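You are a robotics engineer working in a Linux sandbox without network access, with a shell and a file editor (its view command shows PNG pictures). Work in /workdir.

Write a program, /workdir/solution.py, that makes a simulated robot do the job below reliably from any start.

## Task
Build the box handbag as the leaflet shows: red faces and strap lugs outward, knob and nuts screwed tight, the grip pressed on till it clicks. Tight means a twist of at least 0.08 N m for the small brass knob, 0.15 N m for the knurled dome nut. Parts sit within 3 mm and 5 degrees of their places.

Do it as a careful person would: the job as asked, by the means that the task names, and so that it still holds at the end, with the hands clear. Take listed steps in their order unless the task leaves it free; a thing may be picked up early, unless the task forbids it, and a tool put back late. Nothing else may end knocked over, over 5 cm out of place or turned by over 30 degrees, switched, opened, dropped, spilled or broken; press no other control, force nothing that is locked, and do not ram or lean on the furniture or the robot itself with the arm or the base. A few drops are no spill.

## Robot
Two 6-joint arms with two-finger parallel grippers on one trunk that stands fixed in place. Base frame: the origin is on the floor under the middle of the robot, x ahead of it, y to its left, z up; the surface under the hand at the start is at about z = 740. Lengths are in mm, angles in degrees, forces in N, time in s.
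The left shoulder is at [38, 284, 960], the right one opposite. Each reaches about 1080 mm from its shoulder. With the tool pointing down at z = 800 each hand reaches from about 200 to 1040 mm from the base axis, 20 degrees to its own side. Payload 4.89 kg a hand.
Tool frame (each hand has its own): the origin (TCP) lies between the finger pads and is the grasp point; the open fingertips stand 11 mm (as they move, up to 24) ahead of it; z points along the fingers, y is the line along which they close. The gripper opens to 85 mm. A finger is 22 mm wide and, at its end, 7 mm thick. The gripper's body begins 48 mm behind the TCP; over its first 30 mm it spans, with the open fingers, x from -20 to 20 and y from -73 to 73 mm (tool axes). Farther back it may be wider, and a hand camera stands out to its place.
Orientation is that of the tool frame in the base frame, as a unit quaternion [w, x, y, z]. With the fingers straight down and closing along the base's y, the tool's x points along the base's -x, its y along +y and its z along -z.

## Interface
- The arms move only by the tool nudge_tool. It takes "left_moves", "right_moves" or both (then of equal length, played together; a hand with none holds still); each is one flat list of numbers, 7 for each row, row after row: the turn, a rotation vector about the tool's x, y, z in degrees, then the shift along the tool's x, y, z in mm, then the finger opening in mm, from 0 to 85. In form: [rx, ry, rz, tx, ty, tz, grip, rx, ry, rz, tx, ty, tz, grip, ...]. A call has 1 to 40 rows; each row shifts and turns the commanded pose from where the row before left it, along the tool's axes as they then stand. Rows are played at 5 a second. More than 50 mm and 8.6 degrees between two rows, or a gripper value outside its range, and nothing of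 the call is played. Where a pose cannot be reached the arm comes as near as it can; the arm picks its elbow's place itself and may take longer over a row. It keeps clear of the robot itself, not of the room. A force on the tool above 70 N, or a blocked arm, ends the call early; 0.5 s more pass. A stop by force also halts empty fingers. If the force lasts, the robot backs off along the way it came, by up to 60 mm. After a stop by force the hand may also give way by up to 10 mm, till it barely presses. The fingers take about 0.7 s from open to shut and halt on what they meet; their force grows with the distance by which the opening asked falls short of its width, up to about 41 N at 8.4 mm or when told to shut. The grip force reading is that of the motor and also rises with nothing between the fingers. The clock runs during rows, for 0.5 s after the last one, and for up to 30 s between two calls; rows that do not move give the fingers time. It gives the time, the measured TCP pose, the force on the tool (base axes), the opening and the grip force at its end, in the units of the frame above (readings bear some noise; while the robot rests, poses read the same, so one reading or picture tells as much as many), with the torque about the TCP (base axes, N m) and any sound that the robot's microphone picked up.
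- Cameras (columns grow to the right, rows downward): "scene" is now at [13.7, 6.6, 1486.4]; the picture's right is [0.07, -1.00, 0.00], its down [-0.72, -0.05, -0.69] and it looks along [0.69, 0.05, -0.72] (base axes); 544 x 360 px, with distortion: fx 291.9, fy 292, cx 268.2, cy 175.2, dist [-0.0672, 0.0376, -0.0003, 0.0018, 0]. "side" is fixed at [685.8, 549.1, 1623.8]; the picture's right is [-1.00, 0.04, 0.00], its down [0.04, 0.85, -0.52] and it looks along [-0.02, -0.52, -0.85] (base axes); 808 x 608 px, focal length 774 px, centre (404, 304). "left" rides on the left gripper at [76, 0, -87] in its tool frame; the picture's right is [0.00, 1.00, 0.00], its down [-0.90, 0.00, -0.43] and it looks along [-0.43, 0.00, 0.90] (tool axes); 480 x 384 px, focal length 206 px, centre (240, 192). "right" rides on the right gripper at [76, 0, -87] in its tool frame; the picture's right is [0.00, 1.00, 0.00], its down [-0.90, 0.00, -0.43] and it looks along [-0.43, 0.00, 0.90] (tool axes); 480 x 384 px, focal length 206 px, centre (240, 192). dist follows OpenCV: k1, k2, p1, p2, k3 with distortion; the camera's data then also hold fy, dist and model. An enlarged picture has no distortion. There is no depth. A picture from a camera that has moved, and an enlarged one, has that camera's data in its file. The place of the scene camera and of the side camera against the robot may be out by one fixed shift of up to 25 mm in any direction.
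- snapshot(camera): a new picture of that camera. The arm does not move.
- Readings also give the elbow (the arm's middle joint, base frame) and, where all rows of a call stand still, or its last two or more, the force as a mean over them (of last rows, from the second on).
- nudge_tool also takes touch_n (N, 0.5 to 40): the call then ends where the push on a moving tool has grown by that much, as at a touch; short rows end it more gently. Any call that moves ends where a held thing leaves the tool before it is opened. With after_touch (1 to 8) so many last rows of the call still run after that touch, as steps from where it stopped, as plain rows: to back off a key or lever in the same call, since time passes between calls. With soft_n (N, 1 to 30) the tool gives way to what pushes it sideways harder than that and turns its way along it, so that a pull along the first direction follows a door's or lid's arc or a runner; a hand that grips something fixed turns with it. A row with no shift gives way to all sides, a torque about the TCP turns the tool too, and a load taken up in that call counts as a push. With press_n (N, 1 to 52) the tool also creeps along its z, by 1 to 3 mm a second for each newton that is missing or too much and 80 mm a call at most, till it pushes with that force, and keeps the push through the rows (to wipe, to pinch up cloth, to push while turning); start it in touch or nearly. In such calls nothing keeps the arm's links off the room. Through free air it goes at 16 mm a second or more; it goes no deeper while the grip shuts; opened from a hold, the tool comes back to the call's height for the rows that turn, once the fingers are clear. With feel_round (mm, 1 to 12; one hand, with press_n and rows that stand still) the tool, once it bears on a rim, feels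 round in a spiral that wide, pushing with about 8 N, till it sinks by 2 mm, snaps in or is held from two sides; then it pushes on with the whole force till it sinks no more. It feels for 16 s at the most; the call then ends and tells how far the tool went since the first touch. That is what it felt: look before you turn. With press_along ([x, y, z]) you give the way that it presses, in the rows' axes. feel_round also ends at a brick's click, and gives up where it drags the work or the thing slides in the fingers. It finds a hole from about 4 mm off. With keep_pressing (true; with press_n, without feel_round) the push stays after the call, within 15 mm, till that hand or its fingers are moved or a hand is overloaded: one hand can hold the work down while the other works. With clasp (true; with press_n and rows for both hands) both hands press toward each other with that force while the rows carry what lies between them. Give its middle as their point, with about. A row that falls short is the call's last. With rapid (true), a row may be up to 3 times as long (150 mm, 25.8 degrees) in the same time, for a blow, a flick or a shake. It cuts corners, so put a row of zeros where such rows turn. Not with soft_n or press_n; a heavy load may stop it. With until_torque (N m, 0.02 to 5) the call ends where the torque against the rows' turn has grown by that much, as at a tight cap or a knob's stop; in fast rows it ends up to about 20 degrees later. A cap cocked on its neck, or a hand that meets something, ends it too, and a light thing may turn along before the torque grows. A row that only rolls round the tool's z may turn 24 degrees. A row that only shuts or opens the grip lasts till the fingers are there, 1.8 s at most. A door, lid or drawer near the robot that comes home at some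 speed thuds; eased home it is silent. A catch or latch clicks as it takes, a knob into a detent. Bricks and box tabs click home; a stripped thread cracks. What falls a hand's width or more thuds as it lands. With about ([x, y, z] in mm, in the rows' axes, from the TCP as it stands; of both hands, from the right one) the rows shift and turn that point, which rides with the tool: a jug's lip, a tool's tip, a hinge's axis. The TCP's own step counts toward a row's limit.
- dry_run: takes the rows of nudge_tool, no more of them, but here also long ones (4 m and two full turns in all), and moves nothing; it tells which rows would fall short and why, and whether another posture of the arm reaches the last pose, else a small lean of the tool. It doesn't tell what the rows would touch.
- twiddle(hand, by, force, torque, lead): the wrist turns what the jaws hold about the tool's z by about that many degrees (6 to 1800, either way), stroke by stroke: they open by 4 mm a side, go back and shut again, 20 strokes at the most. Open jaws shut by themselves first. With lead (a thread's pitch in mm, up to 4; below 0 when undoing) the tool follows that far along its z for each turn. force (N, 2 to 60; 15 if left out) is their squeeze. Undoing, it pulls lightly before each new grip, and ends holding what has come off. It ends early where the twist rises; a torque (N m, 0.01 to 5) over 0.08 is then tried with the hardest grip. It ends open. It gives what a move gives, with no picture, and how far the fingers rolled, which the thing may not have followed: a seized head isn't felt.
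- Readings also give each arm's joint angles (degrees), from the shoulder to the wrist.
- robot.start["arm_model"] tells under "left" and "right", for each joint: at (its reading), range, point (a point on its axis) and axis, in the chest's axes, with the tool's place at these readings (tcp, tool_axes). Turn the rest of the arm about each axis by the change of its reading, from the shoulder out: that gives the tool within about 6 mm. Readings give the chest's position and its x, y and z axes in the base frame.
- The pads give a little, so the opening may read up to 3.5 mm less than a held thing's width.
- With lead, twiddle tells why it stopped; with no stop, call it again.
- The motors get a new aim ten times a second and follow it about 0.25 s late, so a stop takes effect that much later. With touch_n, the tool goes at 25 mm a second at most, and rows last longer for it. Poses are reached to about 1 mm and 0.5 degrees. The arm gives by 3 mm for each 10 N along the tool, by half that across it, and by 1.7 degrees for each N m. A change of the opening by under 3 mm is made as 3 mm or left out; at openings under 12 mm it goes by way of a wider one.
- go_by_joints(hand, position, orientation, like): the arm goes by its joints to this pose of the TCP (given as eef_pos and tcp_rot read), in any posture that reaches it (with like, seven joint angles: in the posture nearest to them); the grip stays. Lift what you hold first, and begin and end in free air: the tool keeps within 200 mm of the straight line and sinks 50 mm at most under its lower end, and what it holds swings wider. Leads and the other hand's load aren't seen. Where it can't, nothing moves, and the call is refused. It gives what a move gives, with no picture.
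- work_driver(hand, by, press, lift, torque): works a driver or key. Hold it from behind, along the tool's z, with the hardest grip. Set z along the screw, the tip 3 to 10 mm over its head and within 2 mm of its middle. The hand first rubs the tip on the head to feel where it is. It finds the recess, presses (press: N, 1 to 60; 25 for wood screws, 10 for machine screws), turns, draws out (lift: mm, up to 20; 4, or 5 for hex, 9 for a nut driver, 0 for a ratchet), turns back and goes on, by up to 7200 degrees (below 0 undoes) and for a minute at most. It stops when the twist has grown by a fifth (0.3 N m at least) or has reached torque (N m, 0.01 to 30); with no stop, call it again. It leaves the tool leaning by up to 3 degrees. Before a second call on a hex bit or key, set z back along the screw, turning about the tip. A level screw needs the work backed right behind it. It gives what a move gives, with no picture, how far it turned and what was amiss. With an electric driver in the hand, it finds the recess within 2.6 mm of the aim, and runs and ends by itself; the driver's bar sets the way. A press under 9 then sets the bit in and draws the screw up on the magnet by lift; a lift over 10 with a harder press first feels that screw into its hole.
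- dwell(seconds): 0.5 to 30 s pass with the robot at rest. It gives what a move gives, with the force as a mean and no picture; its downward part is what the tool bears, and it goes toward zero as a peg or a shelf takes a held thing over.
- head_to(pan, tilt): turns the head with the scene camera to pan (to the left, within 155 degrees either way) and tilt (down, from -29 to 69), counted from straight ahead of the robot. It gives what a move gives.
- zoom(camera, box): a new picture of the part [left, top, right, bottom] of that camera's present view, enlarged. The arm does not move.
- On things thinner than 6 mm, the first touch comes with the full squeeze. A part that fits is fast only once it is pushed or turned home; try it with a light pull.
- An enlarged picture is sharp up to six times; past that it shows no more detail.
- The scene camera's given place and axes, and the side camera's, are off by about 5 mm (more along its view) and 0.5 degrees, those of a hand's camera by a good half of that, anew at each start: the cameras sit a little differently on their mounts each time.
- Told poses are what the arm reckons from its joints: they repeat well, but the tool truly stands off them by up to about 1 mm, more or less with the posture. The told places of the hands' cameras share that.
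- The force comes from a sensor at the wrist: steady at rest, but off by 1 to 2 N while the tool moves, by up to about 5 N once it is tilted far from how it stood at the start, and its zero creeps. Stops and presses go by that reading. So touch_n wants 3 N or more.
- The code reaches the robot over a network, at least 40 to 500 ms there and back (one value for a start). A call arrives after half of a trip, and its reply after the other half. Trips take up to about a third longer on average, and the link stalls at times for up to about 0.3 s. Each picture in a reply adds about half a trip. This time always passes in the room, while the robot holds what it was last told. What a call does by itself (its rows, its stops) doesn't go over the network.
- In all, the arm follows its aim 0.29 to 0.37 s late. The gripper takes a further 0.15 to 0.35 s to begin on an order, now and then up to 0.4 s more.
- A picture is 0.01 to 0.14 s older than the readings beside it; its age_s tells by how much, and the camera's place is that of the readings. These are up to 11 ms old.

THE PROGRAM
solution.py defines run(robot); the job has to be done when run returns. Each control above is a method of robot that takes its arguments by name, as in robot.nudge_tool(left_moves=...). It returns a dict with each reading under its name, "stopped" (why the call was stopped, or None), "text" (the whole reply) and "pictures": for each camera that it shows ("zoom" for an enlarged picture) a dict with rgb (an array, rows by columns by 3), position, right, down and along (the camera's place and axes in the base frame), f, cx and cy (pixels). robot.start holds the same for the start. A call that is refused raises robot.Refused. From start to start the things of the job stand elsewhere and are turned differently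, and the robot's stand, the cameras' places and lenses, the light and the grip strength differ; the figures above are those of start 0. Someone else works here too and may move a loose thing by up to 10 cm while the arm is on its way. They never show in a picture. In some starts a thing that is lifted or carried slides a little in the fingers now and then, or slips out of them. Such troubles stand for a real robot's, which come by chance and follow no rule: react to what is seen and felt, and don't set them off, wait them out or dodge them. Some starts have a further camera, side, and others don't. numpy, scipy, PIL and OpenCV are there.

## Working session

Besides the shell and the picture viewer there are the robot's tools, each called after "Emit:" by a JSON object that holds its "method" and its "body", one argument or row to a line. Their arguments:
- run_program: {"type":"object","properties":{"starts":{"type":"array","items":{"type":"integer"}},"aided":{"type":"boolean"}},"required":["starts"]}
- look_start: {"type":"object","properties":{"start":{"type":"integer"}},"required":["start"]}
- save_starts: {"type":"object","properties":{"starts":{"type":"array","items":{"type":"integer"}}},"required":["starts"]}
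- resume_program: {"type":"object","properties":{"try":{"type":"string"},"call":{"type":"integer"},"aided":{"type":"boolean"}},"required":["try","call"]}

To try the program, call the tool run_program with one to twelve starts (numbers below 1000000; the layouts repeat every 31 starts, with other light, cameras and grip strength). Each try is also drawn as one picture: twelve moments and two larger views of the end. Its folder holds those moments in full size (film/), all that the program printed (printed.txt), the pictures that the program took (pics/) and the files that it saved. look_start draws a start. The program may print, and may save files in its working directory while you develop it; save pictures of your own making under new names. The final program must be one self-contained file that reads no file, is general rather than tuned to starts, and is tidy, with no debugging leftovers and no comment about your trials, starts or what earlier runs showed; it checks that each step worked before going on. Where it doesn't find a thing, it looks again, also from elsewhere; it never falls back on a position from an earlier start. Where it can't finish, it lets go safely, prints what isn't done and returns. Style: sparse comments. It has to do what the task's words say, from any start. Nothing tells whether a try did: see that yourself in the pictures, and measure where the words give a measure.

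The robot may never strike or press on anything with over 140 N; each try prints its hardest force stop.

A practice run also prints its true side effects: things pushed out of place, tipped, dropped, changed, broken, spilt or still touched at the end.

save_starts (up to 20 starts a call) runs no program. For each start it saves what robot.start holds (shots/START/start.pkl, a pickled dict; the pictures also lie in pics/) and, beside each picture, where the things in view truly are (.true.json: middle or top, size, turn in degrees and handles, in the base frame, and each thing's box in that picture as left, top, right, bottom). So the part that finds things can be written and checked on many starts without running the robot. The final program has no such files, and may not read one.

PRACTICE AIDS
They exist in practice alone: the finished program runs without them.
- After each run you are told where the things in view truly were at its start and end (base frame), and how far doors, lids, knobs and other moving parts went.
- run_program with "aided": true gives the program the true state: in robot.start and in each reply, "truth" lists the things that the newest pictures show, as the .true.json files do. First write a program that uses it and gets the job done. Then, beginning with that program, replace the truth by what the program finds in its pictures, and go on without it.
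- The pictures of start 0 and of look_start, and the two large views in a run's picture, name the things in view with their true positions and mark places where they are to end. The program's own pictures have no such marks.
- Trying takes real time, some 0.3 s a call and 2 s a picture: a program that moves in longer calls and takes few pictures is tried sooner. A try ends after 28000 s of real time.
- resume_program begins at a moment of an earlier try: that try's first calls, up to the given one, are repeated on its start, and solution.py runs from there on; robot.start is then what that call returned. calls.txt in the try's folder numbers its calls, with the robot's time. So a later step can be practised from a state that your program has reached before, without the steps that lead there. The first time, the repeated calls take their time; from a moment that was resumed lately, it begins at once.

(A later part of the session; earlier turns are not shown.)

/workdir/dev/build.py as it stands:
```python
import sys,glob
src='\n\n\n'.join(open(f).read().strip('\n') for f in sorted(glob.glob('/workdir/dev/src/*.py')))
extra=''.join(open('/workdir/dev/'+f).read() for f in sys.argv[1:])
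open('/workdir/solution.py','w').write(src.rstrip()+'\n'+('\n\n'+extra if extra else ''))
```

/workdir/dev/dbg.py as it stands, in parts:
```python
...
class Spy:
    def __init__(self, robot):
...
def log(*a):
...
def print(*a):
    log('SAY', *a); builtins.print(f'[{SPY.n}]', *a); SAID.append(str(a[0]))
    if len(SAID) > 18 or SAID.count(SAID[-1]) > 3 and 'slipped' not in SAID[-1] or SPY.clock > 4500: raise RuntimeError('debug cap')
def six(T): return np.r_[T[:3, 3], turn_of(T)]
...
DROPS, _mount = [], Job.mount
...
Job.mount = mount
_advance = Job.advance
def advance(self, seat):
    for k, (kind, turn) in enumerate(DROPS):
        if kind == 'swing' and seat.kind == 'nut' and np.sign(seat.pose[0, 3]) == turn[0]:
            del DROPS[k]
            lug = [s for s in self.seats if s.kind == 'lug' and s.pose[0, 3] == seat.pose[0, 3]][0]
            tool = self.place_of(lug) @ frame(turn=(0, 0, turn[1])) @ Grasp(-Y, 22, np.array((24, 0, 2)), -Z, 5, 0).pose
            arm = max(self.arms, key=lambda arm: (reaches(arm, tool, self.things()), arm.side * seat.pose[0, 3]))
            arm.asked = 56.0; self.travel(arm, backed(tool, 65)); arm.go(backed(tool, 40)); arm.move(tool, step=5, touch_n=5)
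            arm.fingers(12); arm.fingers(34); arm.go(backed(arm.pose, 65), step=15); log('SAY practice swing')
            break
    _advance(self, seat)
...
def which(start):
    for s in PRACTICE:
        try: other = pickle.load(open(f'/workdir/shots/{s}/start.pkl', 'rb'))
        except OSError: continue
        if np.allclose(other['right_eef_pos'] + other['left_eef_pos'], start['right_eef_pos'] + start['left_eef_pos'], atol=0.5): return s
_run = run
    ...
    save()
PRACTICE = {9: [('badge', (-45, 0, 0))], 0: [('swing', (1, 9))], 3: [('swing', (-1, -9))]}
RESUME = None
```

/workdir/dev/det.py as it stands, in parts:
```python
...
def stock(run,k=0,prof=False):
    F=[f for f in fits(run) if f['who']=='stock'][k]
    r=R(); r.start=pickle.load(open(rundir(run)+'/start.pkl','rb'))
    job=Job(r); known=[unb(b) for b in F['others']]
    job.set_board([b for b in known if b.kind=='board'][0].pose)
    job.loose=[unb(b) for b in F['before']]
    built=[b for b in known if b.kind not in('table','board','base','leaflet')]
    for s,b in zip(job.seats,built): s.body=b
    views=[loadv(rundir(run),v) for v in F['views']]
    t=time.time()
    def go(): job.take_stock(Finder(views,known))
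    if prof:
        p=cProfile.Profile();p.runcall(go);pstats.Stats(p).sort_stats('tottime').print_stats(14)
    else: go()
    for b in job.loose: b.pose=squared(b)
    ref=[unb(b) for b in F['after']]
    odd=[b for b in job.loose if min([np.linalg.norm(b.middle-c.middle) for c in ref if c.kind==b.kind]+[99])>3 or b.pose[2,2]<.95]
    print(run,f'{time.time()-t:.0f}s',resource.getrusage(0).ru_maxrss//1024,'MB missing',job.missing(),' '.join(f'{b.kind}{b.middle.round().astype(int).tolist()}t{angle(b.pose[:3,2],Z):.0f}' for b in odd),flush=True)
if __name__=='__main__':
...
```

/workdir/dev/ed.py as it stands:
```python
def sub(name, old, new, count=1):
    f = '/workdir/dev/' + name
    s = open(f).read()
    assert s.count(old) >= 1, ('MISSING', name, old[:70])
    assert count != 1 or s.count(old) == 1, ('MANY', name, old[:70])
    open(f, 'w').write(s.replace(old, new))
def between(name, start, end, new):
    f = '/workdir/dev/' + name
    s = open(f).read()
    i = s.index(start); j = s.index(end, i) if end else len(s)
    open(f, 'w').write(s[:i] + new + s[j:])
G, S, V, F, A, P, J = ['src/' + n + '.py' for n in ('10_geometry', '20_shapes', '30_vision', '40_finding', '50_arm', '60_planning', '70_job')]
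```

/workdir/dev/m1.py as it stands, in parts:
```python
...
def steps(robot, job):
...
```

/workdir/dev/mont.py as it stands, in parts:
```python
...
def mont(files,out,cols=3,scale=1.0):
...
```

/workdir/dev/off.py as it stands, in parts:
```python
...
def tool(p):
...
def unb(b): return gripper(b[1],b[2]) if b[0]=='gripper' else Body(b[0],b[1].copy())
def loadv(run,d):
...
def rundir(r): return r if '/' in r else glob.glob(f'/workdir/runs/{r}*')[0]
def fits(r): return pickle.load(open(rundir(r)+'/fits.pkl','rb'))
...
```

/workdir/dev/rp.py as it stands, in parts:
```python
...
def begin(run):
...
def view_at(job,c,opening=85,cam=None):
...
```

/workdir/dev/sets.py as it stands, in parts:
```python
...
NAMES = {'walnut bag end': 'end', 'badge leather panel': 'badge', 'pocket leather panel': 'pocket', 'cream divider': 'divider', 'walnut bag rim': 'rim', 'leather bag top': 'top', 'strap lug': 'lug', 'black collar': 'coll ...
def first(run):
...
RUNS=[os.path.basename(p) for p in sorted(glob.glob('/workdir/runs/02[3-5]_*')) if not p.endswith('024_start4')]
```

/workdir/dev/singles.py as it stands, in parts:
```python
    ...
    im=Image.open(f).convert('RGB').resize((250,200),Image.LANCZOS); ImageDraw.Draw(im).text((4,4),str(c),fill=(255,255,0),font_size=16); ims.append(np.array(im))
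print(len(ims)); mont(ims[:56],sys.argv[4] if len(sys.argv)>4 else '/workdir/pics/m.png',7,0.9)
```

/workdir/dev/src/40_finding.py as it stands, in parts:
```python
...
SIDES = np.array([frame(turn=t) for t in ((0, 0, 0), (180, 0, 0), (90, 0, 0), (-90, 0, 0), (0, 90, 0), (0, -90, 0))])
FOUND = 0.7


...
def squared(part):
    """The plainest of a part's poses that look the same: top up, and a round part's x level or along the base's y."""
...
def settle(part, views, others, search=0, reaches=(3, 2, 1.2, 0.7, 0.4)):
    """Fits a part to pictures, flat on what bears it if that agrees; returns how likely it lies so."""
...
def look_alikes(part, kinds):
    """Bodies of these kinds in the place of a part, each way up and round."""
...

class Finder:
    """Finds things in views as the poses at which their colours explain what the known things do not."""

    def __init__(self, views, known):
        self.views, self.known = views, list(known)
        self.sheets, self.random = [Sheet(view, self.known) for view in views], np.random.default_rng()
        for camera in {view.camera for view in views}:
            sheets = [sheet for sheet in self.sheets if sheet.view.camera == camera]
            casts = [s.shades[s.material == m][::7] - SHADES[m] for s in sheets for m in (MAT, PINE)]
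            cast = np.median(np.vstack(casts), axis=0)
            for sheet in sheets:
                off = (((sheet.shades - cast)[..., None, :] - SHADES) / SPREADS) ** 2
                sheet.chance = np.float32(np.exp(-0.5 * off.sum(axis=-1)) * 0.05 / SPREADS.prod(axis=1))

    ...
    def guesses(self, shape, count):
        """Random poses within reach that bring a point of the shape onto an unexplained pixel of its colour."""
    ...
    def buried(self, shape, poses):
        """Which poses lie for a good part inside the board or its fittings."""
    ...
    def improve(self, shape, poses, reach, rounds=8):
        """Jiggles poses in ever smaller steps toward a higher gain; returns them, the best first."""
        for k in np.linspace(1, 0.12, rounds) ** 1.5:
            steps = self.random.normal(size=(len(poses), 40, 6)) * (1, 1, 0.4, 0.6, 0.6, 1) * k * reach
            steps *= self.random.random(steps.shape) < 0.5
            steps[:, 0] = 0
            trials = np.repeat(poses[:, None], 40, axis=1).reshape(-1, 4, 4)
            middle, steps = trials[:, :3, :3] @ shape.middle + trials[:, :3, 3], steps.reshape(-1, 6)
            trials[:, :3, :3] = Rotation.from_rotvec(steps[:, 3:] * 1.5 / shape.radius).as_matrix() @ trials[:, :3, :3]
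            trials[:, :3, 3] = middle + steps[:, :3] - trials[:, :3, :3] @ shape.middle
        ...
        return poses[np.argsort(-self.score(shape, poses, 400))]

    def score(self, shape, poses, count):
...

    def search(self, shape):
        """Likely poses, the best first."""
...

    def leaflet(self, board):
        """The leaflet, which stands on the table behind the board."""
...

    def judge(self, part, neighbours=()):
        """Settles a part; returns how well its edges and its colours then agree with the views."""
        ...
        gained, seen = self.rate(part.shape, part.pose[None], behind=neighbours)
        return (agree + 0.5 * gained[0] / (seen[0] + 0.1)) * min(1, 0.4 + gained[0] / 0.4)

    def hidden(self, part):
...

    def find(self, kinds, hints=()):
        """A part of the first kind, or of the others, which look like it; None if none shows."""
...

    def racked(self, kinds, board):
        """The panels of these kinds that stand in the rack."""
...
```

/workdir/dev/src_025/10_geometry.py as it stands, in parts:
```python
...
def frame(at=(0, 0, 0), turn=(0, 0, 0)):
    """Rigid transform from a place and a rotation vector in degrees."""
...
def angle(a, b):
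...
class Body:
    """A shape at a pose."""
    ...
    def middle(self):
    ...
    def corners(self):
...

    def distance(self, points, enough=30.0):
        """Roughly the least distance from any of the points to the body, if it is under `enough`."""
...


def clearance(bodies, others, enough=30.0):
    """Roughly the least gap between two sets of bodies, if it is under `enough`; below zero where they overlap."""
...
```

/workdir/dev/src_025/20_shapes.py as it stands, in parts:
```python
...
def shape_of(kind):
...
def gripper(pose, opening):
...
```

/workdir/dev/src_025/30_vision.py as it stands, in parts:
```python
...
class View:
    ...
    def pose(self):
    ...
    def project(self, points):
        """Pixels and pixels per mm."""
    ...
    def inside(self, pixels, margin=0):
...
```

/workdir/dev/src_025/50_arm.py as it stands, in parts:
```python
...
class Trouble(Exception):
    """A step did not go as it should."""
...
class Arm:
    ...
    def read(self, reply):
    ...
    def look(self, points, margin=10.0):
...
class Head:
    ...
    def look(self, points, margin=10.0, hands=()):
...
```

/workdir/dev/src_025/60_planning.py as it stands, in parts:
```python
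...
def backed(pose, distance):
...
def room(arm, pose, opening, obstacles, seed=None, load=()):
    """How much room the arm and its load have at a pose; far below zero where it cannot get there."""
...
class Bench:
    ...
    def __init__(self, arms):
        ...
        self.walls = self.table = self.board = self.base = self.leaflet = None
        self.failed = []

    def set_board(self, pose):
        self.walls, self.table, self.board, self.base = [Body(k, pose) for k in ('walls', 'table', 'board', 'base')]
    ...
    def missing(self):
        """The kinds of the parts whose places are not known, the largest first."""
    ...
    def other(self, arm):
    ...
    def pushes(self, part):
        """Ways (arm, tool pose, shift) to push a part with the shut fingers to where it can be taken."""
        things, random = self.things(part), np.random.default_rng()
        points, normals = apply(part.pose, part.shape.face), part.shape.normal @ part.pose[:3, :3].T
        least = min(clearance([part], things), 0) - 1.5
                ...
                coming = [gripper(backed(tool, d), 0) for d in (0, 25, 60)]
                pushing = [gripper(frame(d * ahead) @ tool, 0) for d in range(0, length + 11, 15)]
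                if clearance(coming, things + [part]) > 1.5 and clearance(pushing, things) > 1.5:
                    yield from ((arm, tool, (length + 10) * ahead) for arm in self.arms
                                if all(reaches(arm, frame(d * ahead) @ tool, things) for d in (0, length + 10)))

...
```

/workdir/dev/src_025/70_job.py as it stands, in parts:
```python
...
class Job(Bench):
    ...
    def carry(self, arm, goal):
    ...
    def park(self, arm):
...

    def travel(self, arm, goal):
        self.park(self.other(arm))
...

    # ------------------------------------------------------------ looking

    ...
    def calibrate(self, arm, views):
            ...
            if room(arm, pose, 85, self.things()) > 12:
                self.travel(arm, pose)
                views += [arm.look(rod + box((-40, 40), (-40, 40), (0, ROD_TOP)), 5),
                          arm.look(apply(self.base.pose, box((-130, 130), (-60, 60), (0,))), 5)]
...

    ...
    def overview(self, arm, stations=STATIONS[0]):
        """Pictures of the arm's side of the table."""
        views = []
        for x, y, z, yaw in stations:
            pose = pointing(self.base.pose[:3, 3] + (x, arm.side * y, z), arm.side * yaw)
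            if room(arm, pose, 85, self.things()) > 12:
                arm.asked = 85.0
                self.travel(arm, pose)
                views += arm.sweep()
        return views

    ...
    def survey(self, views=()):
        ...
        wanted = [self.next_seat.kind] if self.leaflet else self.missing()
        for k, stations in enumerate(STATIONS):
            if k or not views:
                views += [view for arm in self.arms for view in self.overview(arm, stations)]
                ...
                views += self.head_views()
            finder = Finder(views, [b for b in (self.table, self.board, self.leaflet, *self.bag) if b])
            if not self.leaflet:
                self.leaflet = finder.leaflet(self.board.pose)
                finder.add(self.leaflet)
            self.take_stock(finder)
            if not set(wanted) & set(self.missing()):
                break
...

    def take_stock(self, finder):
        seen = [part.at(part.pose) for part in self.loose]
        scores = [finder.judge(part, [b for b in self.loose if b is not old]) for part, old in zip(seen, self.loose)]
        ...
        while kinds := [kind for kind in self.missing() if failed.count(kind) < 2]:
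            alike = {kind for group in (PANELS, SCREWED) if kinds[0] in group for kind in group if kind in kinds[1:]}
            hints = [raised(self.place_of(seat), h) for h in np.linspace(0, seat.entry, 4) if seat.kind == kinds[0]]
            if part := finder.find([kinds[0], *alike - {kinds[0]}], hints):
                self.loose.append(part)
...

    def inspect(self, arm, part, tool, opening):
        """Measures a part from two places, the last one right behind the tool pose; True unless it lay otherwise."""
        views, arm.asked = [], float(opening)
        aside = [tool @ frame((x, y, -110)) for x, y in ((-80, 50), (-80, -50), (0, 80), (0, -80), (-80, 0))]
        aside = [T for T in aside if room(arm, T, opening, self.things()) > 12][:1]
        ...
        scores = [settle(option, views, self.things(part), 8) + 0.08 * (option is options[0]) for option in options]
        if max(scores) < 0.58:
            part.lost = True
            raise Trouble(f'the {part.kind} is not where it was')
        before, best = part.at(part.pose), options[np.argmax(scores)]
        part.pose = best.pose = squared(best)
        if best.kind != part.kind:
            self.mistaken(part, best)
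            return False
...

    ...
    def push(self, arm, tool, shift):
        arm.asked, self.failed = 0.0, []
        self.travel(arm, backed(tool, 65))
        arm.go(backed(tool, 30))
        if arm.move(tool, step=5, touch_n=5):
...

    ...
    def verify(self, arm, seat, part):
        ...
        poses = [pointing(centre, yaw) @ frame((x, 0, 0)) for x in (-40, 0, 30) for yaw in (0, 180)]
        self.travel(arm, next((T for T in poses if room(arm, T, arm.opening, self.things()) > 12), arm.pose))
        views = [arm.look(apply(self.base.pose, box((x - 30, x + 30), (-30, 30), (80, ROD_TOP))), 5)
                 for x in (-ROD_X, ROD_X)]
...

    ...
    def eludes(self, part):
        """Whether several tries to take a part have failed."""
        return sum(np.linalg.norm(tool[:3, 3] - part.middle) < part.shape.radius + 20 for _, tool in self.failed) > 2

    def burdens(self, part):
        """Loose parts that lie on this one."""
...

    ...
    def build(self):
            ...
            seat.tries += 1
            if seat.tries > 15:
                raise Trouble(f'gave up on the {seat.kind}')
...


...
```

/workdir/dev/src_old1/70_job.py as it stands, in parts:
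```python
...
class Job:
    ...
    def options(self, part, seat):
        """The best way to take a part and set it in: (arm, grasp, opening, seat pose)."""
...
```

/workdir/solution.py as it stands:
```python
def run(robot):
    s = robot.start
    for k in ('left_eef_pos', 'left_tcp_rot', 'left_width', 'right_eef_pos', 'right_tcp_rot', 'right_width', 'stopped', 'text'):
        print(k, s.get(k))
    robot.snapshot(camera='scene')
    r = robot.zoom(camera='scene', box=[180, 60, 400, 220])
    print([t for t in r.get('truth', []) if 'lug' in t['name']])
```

```bash
cd /workdir; export OMP_NUM_THREADS=1 OPENBLAS_NUM_THREADS=1; python3 - <<'E'
exec(open('dev/ed.py').read())
sub(F,"FOUND = 0.7\n","FOUND, SURE = 0.7, 0.95\n")
sub(F,'''    def __init__(self, views, known):
        self.views, self.known = views, list(known)
''','''    def __init__(self, views, known, refuted=()):
        self.views, self.known, self.refuted = views, list(known), refuted
''')
between(F,"    def search(self, shape):","    def leaflet",'''    def search(self, shape, judged):
        """Likely poses away from the places already judged, the best first."""
        poses, kept = self.guesses(shape, 5000), []
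        for place in judged:
            poses = poses[np.linalg.norm(middles_of(shape, poses) - place, axis=1) > min(1.5 * shape.radius, 35)]
        if not len(poses):
            return poses
        poses = poses[np.argsort(-self.score(shape, poses, 50))]
        middles = middles_of(shape, poses)
        for i in range(len(poses)):
            if len(kept) < 20 and (np.linalg.norm(middles[kept] - middles[i], axis=1) < shape.radius).sum() < 5:
                kept.append(i)
        poses = self.improve(shape, poses[kept], 3 + shape.radius / 8)
        return poses[np.argsort(self.buried(shape, poses), kind='stable')]

''')
sub(F,'''class Finder:''','''def middles_of(shape, poses):
    return poses[:, :3, :3] @ shape.middle + poses[:, :3, 3]


class Finder:''')
sub(F,"            middle, steps = trials[:, :3, :3] @ shape.middle + trials[:, :3, 3], steps.reshape(-1, 6)\n","            middle, steps = middles_of(shape, trials), steps.reshape(-1, 6)\n")
sub(F,'''        return (agree + 0.5 * gained[0] / (seen[0] + 0.1)) * min(1, 0.4 + gained[0] / 0.4)
''','''        doubt = min(0.1 * sum(b.kind == part.kind and b.near(part.middle) for b in self.refuted), 0.2)
        return (agree + 0.5 * gained[0] / (seen[0] + 0.1)) * min(1, 0.4 + gained[0] / 0.4) - doubt
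''')
between(F,"    def find(self, kinds, hints=()):","    def racked",'''    def find(self, kinds, hints, least):
        """A part of the first kind, or of the others, which look like it; None if none scores that much."""
        shape, judged, best = shape_of(kinds[0]), [], (least, None)
        for turn in range(3):
            parts = [Body(kinds[0], pose) for pose in hints if not turn]
            places = []
            for part in (Body(kinds[0], pose) for pose in self.search(shape, judged)):
                if len(places) < 4 and all(np.linalg.norm(part.middle - p) > shape.radius / 2 for p in places):
                    places.append(part.middle)
                    parts.append(part)
            if not parts:
                break
            judged += places
            parts = look_alikes(max(parts, key=self.judge), kinds)
            parts += [b.at(self.improve(b.shape, b.pose[None], 3 + shape.radius / 12)[0]) for b in parts]
            best = max([best] + [(self.judge(b), b) for b in parts], key=lambda option: option[0])
            if best[0] > SURE:
                break
        return best[1]

''')
sub(G,'''    def distance(self, points, enough=30.0):''','''    def near(self, point):
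        return np.linalg.norm(point - self.middle) < self.shape.radius + 20

    def distance(self, points, enough=30.0):''')
sub(P,"        self.failed = []\n","        self.failed, self.refuted = [], []\n")
sub(P,'''        """Ways (arm, tool pose, shift) to push a part with the shut fingers to where it can be taken."""
        things, random = self.things(part), np.random.default_rng()
''','''        """Ways (arm, tool pose, shift) to push a part on the table with the shut fingers to where it can be taken."""
        if part.corners[:, 2].min() > TABLE_Z + 35:
            return
        things, random = self.things(part), np.random.default_rng()
''')
sub(P,'''                pushing = [gripper(frame(d * ahead) @ tool, 0) for d in range(0, length + 11, 15)]
                if clearance(coming, things + [part]) > 1.5 and clearance(pushing, things) > 1.5:
''','''                pushing = [gripper(frame(d * ahead) @ tool, 0) for d in range(0, length + 11, 5)]
                if (clearance(coming, things + [part]) > 1.5 and clearance(pushing, things) > 1.5
                        and clearance(coming + pushing, self.bag) > 4):
''')
between(J,"    def travel(self, arm, goal):","    # ------------------------------------------------------------ looking",'''    def travel(self, arm, goal, opening):
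        """Brings an empty hand to a pose, its fingers set to an opening where there is room for that."""
        self.park(self.other(arm))
        if opening > arm.asked and room(arm, arm.pose, opening, self.things()) < 8:
            self.park(arm)
        arm.asked = float(opening)
        self.carry(arm, goal)

''')
sub(J,'''                self.travel(arm, pose)
                views += [arm.look(rod''','''                self.travel(arm, pose, 85)
                views += [arm.look(rod''')
sub(J,'''                arm.asked = 85.0
                self.travel(arm, pose)
''','''                self.travel(arm, pose, 85)
''')
sub(J,"        views, arm.asked = [], float(opening)\n","        views = []\n")
sub(J,'''            self.travel(arm, pose)
            views.append(arm.look(part.corners, 12))''','''            self.travel(arm, pose, opening)
            views.append(arm.look(part.corners, 12))''')
sub(J,'''        arm.asked, self.failed = 0.0, []
        self.travel(arm, backed(tool, 65))
''','''        self.failed = []
        self.travel(arm, backed(tool, 65), 0)
''')
sub(J,"        self.travel(arm, next((T for T in poses if room(arm, T, arm.opening, self.things()) > 12), arm.pose))\n",
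"        free = (T for T in poses if room(arm, T, arm.opening, self.things()) > 12)\n        self.travel(arm, next(free, arm.pose), arm.asked)\n")
sub(J,'''            arm.asked = 56.0
            self.travel(arm, backed(tool, 65))
''','''            self.travel(arm, backed(tool, 65), 56)
''')
sub(J,"        for k, stations in enumerate(STATIONS):\n","        for k, (stations, least) in enumerate(zip(STATIONS, (0.88, 0.8, FOUND))):\n")
sub(J,"            finder = Finder(views, [b for b in (self.table, self.board, self.leaflet, *self.bag) if b])\n","            finder = Finder(views, [b for b in (self.table, self.board, self.leaflet, *self.bag) if b], self.refuted)\n")
sub(J,"            self.take_stock(finder)\n","            self.take_stock(finder, least)\n")
sub(J,"    def take_stock(self, finder):\n","    def take_stock(self, finder, least):\n")
sub(J,"finder.find([kinds[0], *alike - {kinds[0]}], hints)","finder.find([kinds[0], *alike - {kinds[0]}], hints, least)")
sub(J,'''            part.lost = True
            raise Trouble(f'the {part.kind} is not''','''            part.lost = True
            self.refuted.append(part)
            raise Trouble(f'the {part.kind} is not''')
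between(J,'''        """Whether several tries to take a part have failed."""''',"    def burdens",'''        """Whether several tries to take a part have failed although it was there."""
        absences = sum(part.near(body.middle) for body in self.refuted if body.kind == part.kind)
        return sum(part.near(tool[:3, 3]) for _, tool in self.failed) - absences > 2

''')
sub('det.py',"job.take_stock(Finder(views,known))","job.take_stock(Finder(views,known),0.88)")
sub('dbg.py',"arm.asked = 56.0; self.travel(arm, backed(tool, 65));","self.travel(arm, backed(tool, 65), 56);")
E
grep -n "travel(" dev/src/*.py | cut -c1-150
cat > /tmp/r3.py <<'E'
exec(open('/workdir/dev/sets.py').read())
import time
job,V=first('025_start21')
for name,L in (('bad',Body('leaflet',pickle.load(open('/tmp/leaf21.pkl','rb')))),):
    for k in range(3):
        F=Finder(V,[job.table,job.board,job.base,L]); t=time.time()
        for i in range(2):
            p=F.find(['lug'],[],0.88); print(name,p and (p.middle.round(),round(F.judge(p),2)),f'{time.time()-t:.0f}s',flush=True)
            if p: F.add(p)
E
python3 /tmp/r3.py
```

```text
dev/src/70_job.py:45:    def travel(self, arm, goal, opening):
dev/src/70_job.py:84:                self.travel(arm, pose, 85)
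dev/src/70_job.py:113:                self.travel(arm, pose, 85)
dev/src/70_job.py:176:            self.travel(arm, pose, opening)
dev/src/70_job.py:263:        self.travel(arm, backed(tool, 65), 0)
dev/src/70_job.py:458:        self.travel(arm, next(free, arm.pose), arm.asked)
dev/src/70_job.py:490:            self.travel(arm, backed(tool, 65), 56)
bad (array([ 500., -130.,  759.]), np.float64(1.38)) 9s
bad (array([500.,  32., 759.]), np.float64(1.38)) 18s
bad (array([500.,  32., 759.]), np.float64(1.38)) 8s
bad (array([ 500., -130.,  759.]), np.float64(1.38)) 15s
bad (array([ 500., -130.,  759.]), np.float64(1.38)) 4s
bad (array([ 824., -143.,  750.]), np.float64(0.91)) 14s
```

```bash
cd /workdir; export OMP_NUM_THREADS=1 OPENBLAS_NUM_THREADS=1; python3 - <<'E'
exec(open('dev/ed.py').read())
sub(F,"        return (agree + 0.5 * gained[0] / (seen[0] + 0.1)) * min(1, 0.4 + gained[0] / 0.4) - doubt\n",
"        return (agree + min(0.5 * gained[0] / (seen[0] + 0.1), 0.6 * agree)) * min(1, 0.4 + gained[0] / 0.4) - doubt\n")
E
python3 /tmp/r3.py
cat > /tmp/i1.py <<'E'
exec(open('/workdir/dev/off.py').read())
rows=[]
for p in sorted(glob.glob('/workdir/runs/02[34]_*/fits.pkl')):
    run=os.path.dirname(p); FF=fits(run); groups={}
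    for f in FF:
        if f['who']=='inspect': groups.setdefault(f['n'],[]).append(f)
    for n,g in groups.items():
        f=max(g,key=lambda f:f['agree']+0.08*(f is g[0]))
        if f['agree']+0.08*(f is g[0])<0.58: rows.append((f['after'][0][0],run[-11:],n,f['agree'],-1,-1)); continue
        V=[loadv(run,v) for v in f['views']]; b=unb(f['after'][0]); O=[unb(o) for o in f['others']]
        H=[v for v in V if v.camera!='scene']
        a=[fit([b.at(b.pose)],[v],O,reaches=(1,),spread=(0,)*6) for v in H]
        rows.append((b.kind,run[-11:],n,f['agree'],a[0],a[-1]))
for kind in PINCHES:
    R=np.array([r[3:] for r in rows if r[0]==kind and r[4]>=0]); print(kind,len(R),'joint',np.percentile(R[:,0],[0,10,50]),'first',np.percentile(R[:,1],[0,10,50]),'last',np.percentile(R[:,2],[0,10,50]))
for r in rows:
    if r[5]<0.6: print(r[:3],np.array(r[3:]))
exec(open('/workdir/dev/rp.py').read())
r,job=begin('025_start24'); V=[view_at(job,c,62,1) for c in (286,288)]
b=Body('top',frame((700,-300,749),(0,0,-90))); print('moved top: joint',settle(b,V,job.things(),8),[fit([b.at(b.pose)],[v],job.things(),reaches=(1,),spread=(0,)*6) for v in V])
E
time python3 /tmp/i1.py
```

```text
bad (array([500.,  32., 759.]), np.float64(1.38)) 8s
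bad (array([ 500., -130.,  759.]), np.float64(1.38)) 16s
bad (array([828.,  28., 742.]), np.float64(0.87)) 8s
bad (array([500.,  32., 759.]), np.float64(1.38)) 14s
bad (array([ 500., -130.,  759.]), np.float64(1.38)) 11s
bad (array([ 826., -151.,  742.]), np.float64(0.92)) 20s
end 54 joint [0.79 0.87 0.93] first [0.87 0.91 0.94] last [0.9  0.91 0.92]
divider 20 joint [0.86 0.89 0.95] first [0.89 0.9  0.93] last [0.9  0.92 0.94]
badge 25 joint [0.73 0.78 0.86] first [0.75 0.85 0.88] last [0.58 0.78 0.87]
pocket 19 joint [0.8  0.83 0.9 ] first [0.82 0.85 0.88] last [0.77 0.82 0.9 ]
rim 26 joint [0.81 0.83 0.9 ] first [0.62 0.86 0.92] last [0.73 0.87 0.9 ]
top 25 joint [0.8  0.89 0.96] first [0.88 0.9  0.95] last [0.91 0.94 0.96]
lug 36 joint [0.86 0.89 0.93] first [0.87 0.88 0.9 ] last [0.92 0.92 0.93]
handle 24 joint [0.61 0.83 0.86] first [0.77 0.81 0.84] last [0.62 0.84 0.88]
grip 31 joint [0.59 0.85 0.99] first [0.6  0.79 0.94] last [0.61 0.85 0.93]
collar 51 joint [0.79 0.88 0.93] first [0.77 0.8  0.84] last [0.77 0.83 0.86]
knob 36 joint [0.5  0.58 0.9 ] first [0.56 0.65 0.88] last [0.53 0.61 0.84]
nut 60 joint [0.72 0.76 0.88] first [0.69 0.78 0.82] last [0.81 0.84 0.88]
('handle', '023_start11', 527) [ 0.46 -1.   -1.  ]
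('badge', '023_start15', 241) [0.73 0.75 0.58]
('grip', '023_start16', 1108) [ 0.5 -1.  -1. ]
('grip', '023_start16', 1242) [ 0.43 -1.   -1.  ]
('knob', '/023_start7', 388) [0.54 0.64 0.54]
('knob', '/023_start7', 494) [0.55 0.65 0.53]
('knob', '/023_start7', 601) [0.57 0.65 0.53]
('grip', '024_start17', 733) [ 0.53 -1.   -1.  ]
moved top: joint 0.430058422689546 [np.float64(0.8994562544851403), np.float64(0.07693586036908923)]
real	0m18.771s
user	0m17.684s
sys	0m0.576s
```

```bash
cd /workdir; export OMP_NUM_THREADS=1 OPENBLAS_NUM_THREADS=1; python3 - <<'E'
exec(open('dev/ed.py').read())
sub(J,'''        if max(scores) < 0.58:
''','''        before, best = part.at(part.pose), options[np.argmax(scores)]
        still = fit([best], [views[len(aside)]], self.things(part), reaches=(1,), spread=(0,) * 6)
        if max(scores) < 0.58 or still < 0.35:
''')
sub(J,'''        before, best = part.at(part.pose), options[np.argmax(scores)]
        part.pose = best.pose''','''        part.pose = best.pose''')
E
sed -n 168,200p dev/src/70_job.py
cat > dev/reg.py <<'E'
exec(open('/workdir/dev/sets.py').read())
import time
def truth(run):
    out={}
    for f in glob.glob(f'/workdir/shots/{run.split("start")[1]}/pics/*.true.json'):
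        d=json.load(open(f)); d=d if isinstance(d,list) else d.get('things',d)
        for t in d:
            if t['name'] in NAMES: out[NAMES[t['name']],tuple(np.round(t['centre']))]=t
    return list(out)
for run in sys.argv[1:]:
    job,V=first(run); t=time.time()
    F=Finder(V,[job.table,job.board,job.base]); job.leaflet=F.leaflet(job.board.pose); F.add(job.leaflet); job.take_stock(F,0.88)
    T=truth(run)
    odd=[f'{b.kind}{b.middle.round().astype(int).tolist()}' for b in job.loose if min([np.linalg.norm(b.middle-c) for k,c in T if k==b.kind]+[99])>4]
    print(run,f'{time.time()-t:.0f}s missing',job.missing(),'odd',odd,'tilted',[(b.kind,round(angle(squared(b)[:3,2],Z))) for b in job.loose if squared(b)[2,2]<.97],flush=True)
E
python3 dev/reg.py 025_start20 025_start21 025_start22 025_start23 025_start24 025_start25 023_start12 023_start15 023_start18 023_start4 023_start5 024_start0 024_start11 024_start14 024_start16 024_start17 024_start19 024_start3 024_start7 024_start9 > /tmp/reg.txt 2>&1; cat /tmp/reg.txt
```

```text
                failed.append(kinds[0])

    def inspect(self, arm, part, tool, opening):
        """Measures a part from two places, the last one right behind the tool pose; True unless it lay otherwise."""
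        views = []
        aside = [tool @ frame((x, y, -110)) for x, y in ((-80, 50), (-80, -50), (0, 80), (0, -80), (-80, 0))]
        aside = [T for T in aside if room(arm, T, opening, self.things()) > 12][:1]
        for pose in aside + [backed(tool, 65)]:
            self.travel(arm, pose, opening)
            views.append(arm.look(part.corners, 12))
        if part.kind in PANELS:
            views.append(self.from_afar(part.corners, 40, [self.board]))
        kinds = [k for k in SCREWED if k != part.kind and any(s.kind == k and not s.body for s in self.seats)]
        options = look_alikes(part, [part.kind] + kinds * (part.kind in SCREWED))
        options = options[:1] if part.kind in PANELS + ('top',) else options
        scores = [settle(option, views, self.things(part), 8) + 0.08 * (option is options[0]) for option in options]
        before, best = part.at(part.pose), options[np.argmax(scores)]
        still = fit([best], [views[len(aside)]], self.things(part), reaches=(1,), spread=(0,) * 6)
        if max(scores) < 0.58 or still < 0.35:
            part.lost = True
            self.refuted.append(part)
            raise Trouble(f'the {part.kind} is not where it was')
        part.pose = best.pose = squared(best)
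        if best.kind != part.kind:
            self.mistaken(part, best)
            return False
        return np.linalg.norm(part.middle - before.middle) < 8 and gap(part.pose, before.pose)[1] < 10

    def mistaken(self, part, right):
        """Gives a part its right kind; if that makes one too many, the one least lately checked gets the other kind."""
        self.loose.remove(part)
        if right.kind not in self.missing():
            twin = next(b for b in self.loose if b.kind == right.kind)
Still running in the background as job /tmp/bash_jobs.1000/3d62757661db (pid 30241).
```

```bash
cat /tmp/reg.txt
```

```text
025_start20 113s missing [] odd [] tilted []
025_start21 108s missing [] odd [] tilted []
025_start22 117s missing [] odd [] tilted [('collar', 90)]
025_start23 88s missing [] odd [] tilted [('nut', 90)]
025_start24 82s missing [] odd [] tilted [('rim', 16)]
025_start25 103s missing ['nut'] odd ['knob[536, -324, 757]', 'collar[784, 275, 754]'] tilted [('rim', 15), ('knob', 180)]
023_start12 97s missing [] odd [] tilted []
023_start15 110s missing [] odd [] tilted []
023_start18 116s missing [] odd ['collar[690, 364, 754]'] tilted [('grip', 90), ('nut', 180)]
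023_start4 135s missing ['end'] odd [] tilted []
023_start5 101s missing [] odd [] tilted [('rim', 20)]
024_start0 89s missing [] odd [] tilted []
024_start11 79s missing [] odd [] tilted [('collar', 36)]
024_start14 98s missing [] odd [] tilted []
024_start16 90s missing [] odd [] tilted [('end', 90)]
024_start17 92s missing [] odd [] tilted []
024_start19 99s missing [] odd [] tilted []
```

```bash
sleep 200; cat /tmp/reg.txt | tail -3; cd /workdir; export OMP_NUM_THREADS=1 OPENBLAS_NUM_THREADS=1; cat > /tmp/k1.py <<'E'
exec(open('/workdir/dev/sets.py').read())
job,V=first('025_start25')
F=Finder(V,[job.table,job.board,job.base]); ims=[]
for c in ((534,-325,758),(553,-64,757)):
    p=Body('nut',frame(c)@frame(-shape_of('nut').middle))
    print([(b.kind,round(angle(b.pose[:3,2],Z)),round(F.judge(b),2),round(angle(b.pose[:3,2],Z))) for b in look_alikes(p,['nut','knob'])])
    for v in V:
        u,s=v.project(p.middle)
        if v.inside(u,10):
            h=int(25*s); im=cv2.getRectSubPix(v.rgb,(2*h,2*h),tuple(map(float,u))); im=cv2.resize(im,(160,160),interpolation=cv2.INTER_CUBIC); cv2.putText(im,str(v.n),(3,15),0,.5,(255,255,0)); ims.append(im)
mont(ims,'/workdir/pics/m.png',8,1)
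E
python3 /tmp/k1.py
```

```text
024_start19 99s missing [] odd [] tilted []
024_start3 109s missing [] odd [] tilted [('collar', 90)]
024_start7 112s missing [] odd [] tilted []
[('nut', 0, np.float64(1.1), 0), ('nut', 180, np.float64(0.84), 175), ('nut', 90, np.float64(0.83), 90), ('nut', 90, np.float64(0.83), 101), ('nut', 90, np.float64(0.81), 90), ('nut', 90, np.float64(0.76), 93), ('knob', 0, np.float64(1.06), 0), ('knob', 180, np.float64(1.13), 180), ('knob', 90, np.float64(0.94), 90), ('knob', 90, np.float64(0.97), 90), ('knob', 90, np.float64(1.03), 90), ('knob', 90, np.float64(0.94), 90)]
[('nut', 0, np.float64(0.49), 0), ('nut', 180, np.float64(0.31), 180), ('nut', 90, np.float64(0.5), 90), ('nut', 90, np.float64(0.43), 115), ('nut', 90, np.float64(0.46), 90), ('nut', 90, np.float64(0.44), 112), ('knob', 0, np.float64(1.06), 0), ('knob', 180, np.float64(0.77), 179), ('knob', 90, np.float64(0.74), 90), ('knob', 90, np.float64(0.79), 90), ('knob', 90, np.float64(0.82), 90), ('knob', 90, np.float64(0.79), 90)]
```

View /workdir/pics/m.png

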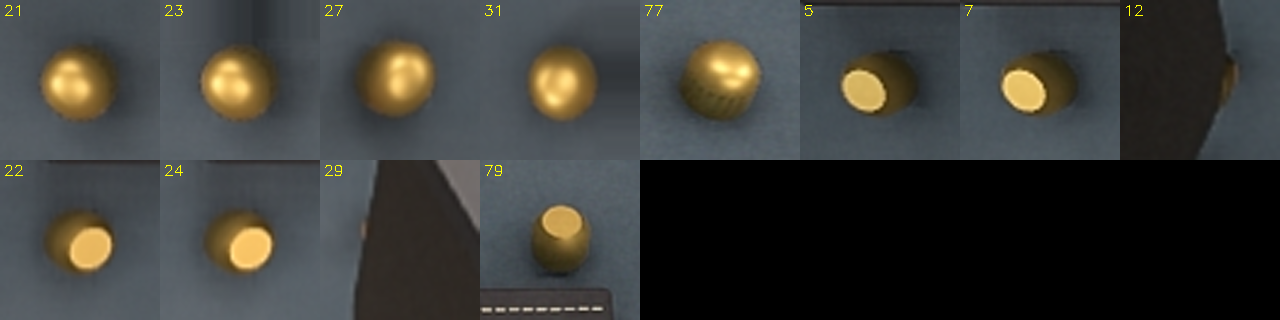

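```bash
cd /workdir; export OMP_NUM_THREADS=1 OPENBLAS_NUM_THREADS=1; tail -1 /tmp/reg.txt; cat > /tmp/k2.py <<'E'
exec(open('/workdir/dev/sets.py').read())
far={'nut':[],'knob':[]}; near={'nut':[],'knob':[]}
for run in RUNS:
    if not os.path.exists(rundir(run)+'/fits.pkl') or run[:3]=='023' and run[9:] in('11','14','16','9'): continue
    FF=fits(run); f=[f for f in FF if f['who']=='stock' and 'after' in f][0]
    V=[loadv(rundir(run),v) for v in f['views']]; F=Finder(V,[unb(b) for b in f['others']])
    for p in [unb(b) for b in f['after'] if b[0] in SCREWED]:
        s={k:max(F.judge(b) for b in look_alikes(p,[k])[:3]) for k in SCREWED}; far[p.kind].append(s['nut']-s['knob'])
    groups={}
    for f in FF:
        if f['who']=='inspect' and f['before'][0][0] in SCREWED: groups.setdefault(f['n'],[]).append(f)
    for n,g in list(groups.items())[:4]:
        f=max(g,key=lambda f:f['agree']+0.08*(f is g[0])); p=unb(f['after'][0])
        V=[loadv(rundir(run),v) for v in f['views']]; O=[unb(o) for o in f['others']]
        s={k:max(settle(b,V,O,8) for b in look_alikes(p,[k])) for k in SCREWED}; near[p.kind].append(s['nut']-s['knob'])
for name,d in (('far',far),('near',near)):
    for k in d: print(name,k,np.sort(d[k]))
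E
time python3 /tmp/k2.py
```

```text
024_start9 107s missing [] odd [] tilted []
far nut [0.07 0.09 0.1  0.11 0.12 0.12 0.12 0.13 0.13 0.15 0.16 0.18 0.18 0.18 0.18 0.18 0.19 0.2  0.2  0.2  0.2  0.21 0.24 0.24 0.25 0.25 0.28 0.28 0.35]
far knob [-0.77 -0.58 -0.57 -0.55 -0.54 -0.53 -0.5  -0.48 -0.48 -0.46 -0.45 -0.42 -0.42 -0.42  0.16]
near nut [0.22 0.23 0.23 0.24 0.24 0.25 0.25 0.28 0.28 0.29 0.3  0.3  0.3  0.31 0.31 0.33 0.33 0.34 0.34 0.34 0.35 0.35 0.36 0.36 0.36 0.38 0.39 0.4  0.48]
near knob [-0.6  -0.6  -0.6  -0.57 -0.56 -0.56 -0.53 -0.53 -0.51 -0.51 -0.5  -0.49 -0.49 -0.49 -0.47 -0.47 -0.46 -0.46 -0.45 -0.43 -0.43 -0.39 -0.36 -0.08  0.27  0.28  0.3   0.33]
real	2m15.185s
user	2m13.020s
sys	0m1.280s
```

```bash
cd /workdir; export OMP_NUM_THREADS=1 OPENBLAS_NUM_THREADS=1; python3 - <<'E'
exec(open('dev/ed.py').read())
sub(F,'''            best = max([best] + [(self.judge(b), b) for b in parts], key=lambda option: option[0])
''','''            # From afar the knob's shape fits a nut nearly as well as its own does, but not the other way round.
            rated = max(((self.judge(b), b) for b in parts), key=lambda o: o[0] + 0.2 * (o[1].kind == 'nut'))
            best = max(best, rated, key=lambda option: option[0])
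''')
sub(J,"            alike = {kind for group in (PANELS, SCREWED) if kinds[0] in group for kind in group if kind in kinds[1:]}\n",
"            alike = {k for group in (PANELS, SCREWED) if kinds[0] in group for k in group if k in self.missing()}\n")
sub(J,"            if seat.tries > 15:","            if seat.tries > 25:")
sub('dbg.py',"_advance = Job.advance\ndef advance(self, seat):\n","""_advance = Job.advance
def advance(self, seat):
    if ('swap', 0) in DROPS and seat.kind == 'knob':
        DROPS.remove(('swap', 0))
        k = [b for b in self.loose if b.kind == 'knob'][0]; n = [b for b in self.loose if b.kind == 'nut'][-1]
        self.loose[self.loose.index(k)], self.loose[self.loose.index(n)] = look_alikes(k, ['nut'])[0], look_alikes(n, ['knob'])[0]
        log('SAY practice swap')
""")
sub('dbg.py',"        if np.allclose(other['right_eef_pos'] + other['left_eef_pos'], start['right_eef_pos'] + start['left_eef_pos'], atol=0.5): return s",
"        if np.allclose(other['right_eef_pos'] + other['left_eef_pos'], start['right_eef_pos'] + start['left_eef_pos'], atol=0.5) and abs(other['pictures']['scene']['f'] - start['pictures']['scene']['f']) < 0.01: return s")
sub('dbg.py',"len(SAID) > 18 or SAID.count(SAID[-1]) > 3 and","len(SAID) > 24 or SAID.count(SAID[-1]) > 6 and")
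sub('dbg.py',"PRACTICE = {9: [('badge', (-45, 0, 0))], 0: [('swing', (1, 9))], 3: [('swing', (-1, -9))]}",
"PRACTICE = {52: [('swap', 0)], 33: [('top', (-70, 20, 0)), ('nut', (-40, 0, 0))], 41: [('rim', (-70, 0, 0)), ('lug', (-40, 0, 0))], 44: [('handle', (-60, 0, 0)), ('knob', (-50, 0, 0))]}")
E
python3 dev/reg.py 025_start25 023_start7; python3 dev/build.py dbg.py; python3 -c "
import py_compile; py_compile.compile('solution.py')"; rm -rf dev/src_028; cp -r dev/src dev/src_028
```

```text
025_start25 113s missing [] odd ['collar[784, 275, 754]'] tilted [('rim', 15)]
023_start7 129s missing [] odd [] tilted []
```

Emit:
{"method": "save_starts", "body": {
  "starts": [52,33,41,44]
}}

```text
shots/52: start.pkl, pics/000_scene.true.json, pics/000_right.true.json, pics/000_left.true.json, pics/000_side.true.json
shots/33: start.pkl, pics/000_scene.true.json, pics/000_right.true.json, pics/000_left.true.json, pics/000_side.true.json
shots/41: start.pkl, pics/000_scene.true.json, pics/000_right.true.json, pics/000_left.true.json, pics/000_side.true.json
shots/44: start.pkl, pics/000_scene.true.json, pics/000_right.true.json, pics/000_left.true.json, pics/000_side.true.json
```

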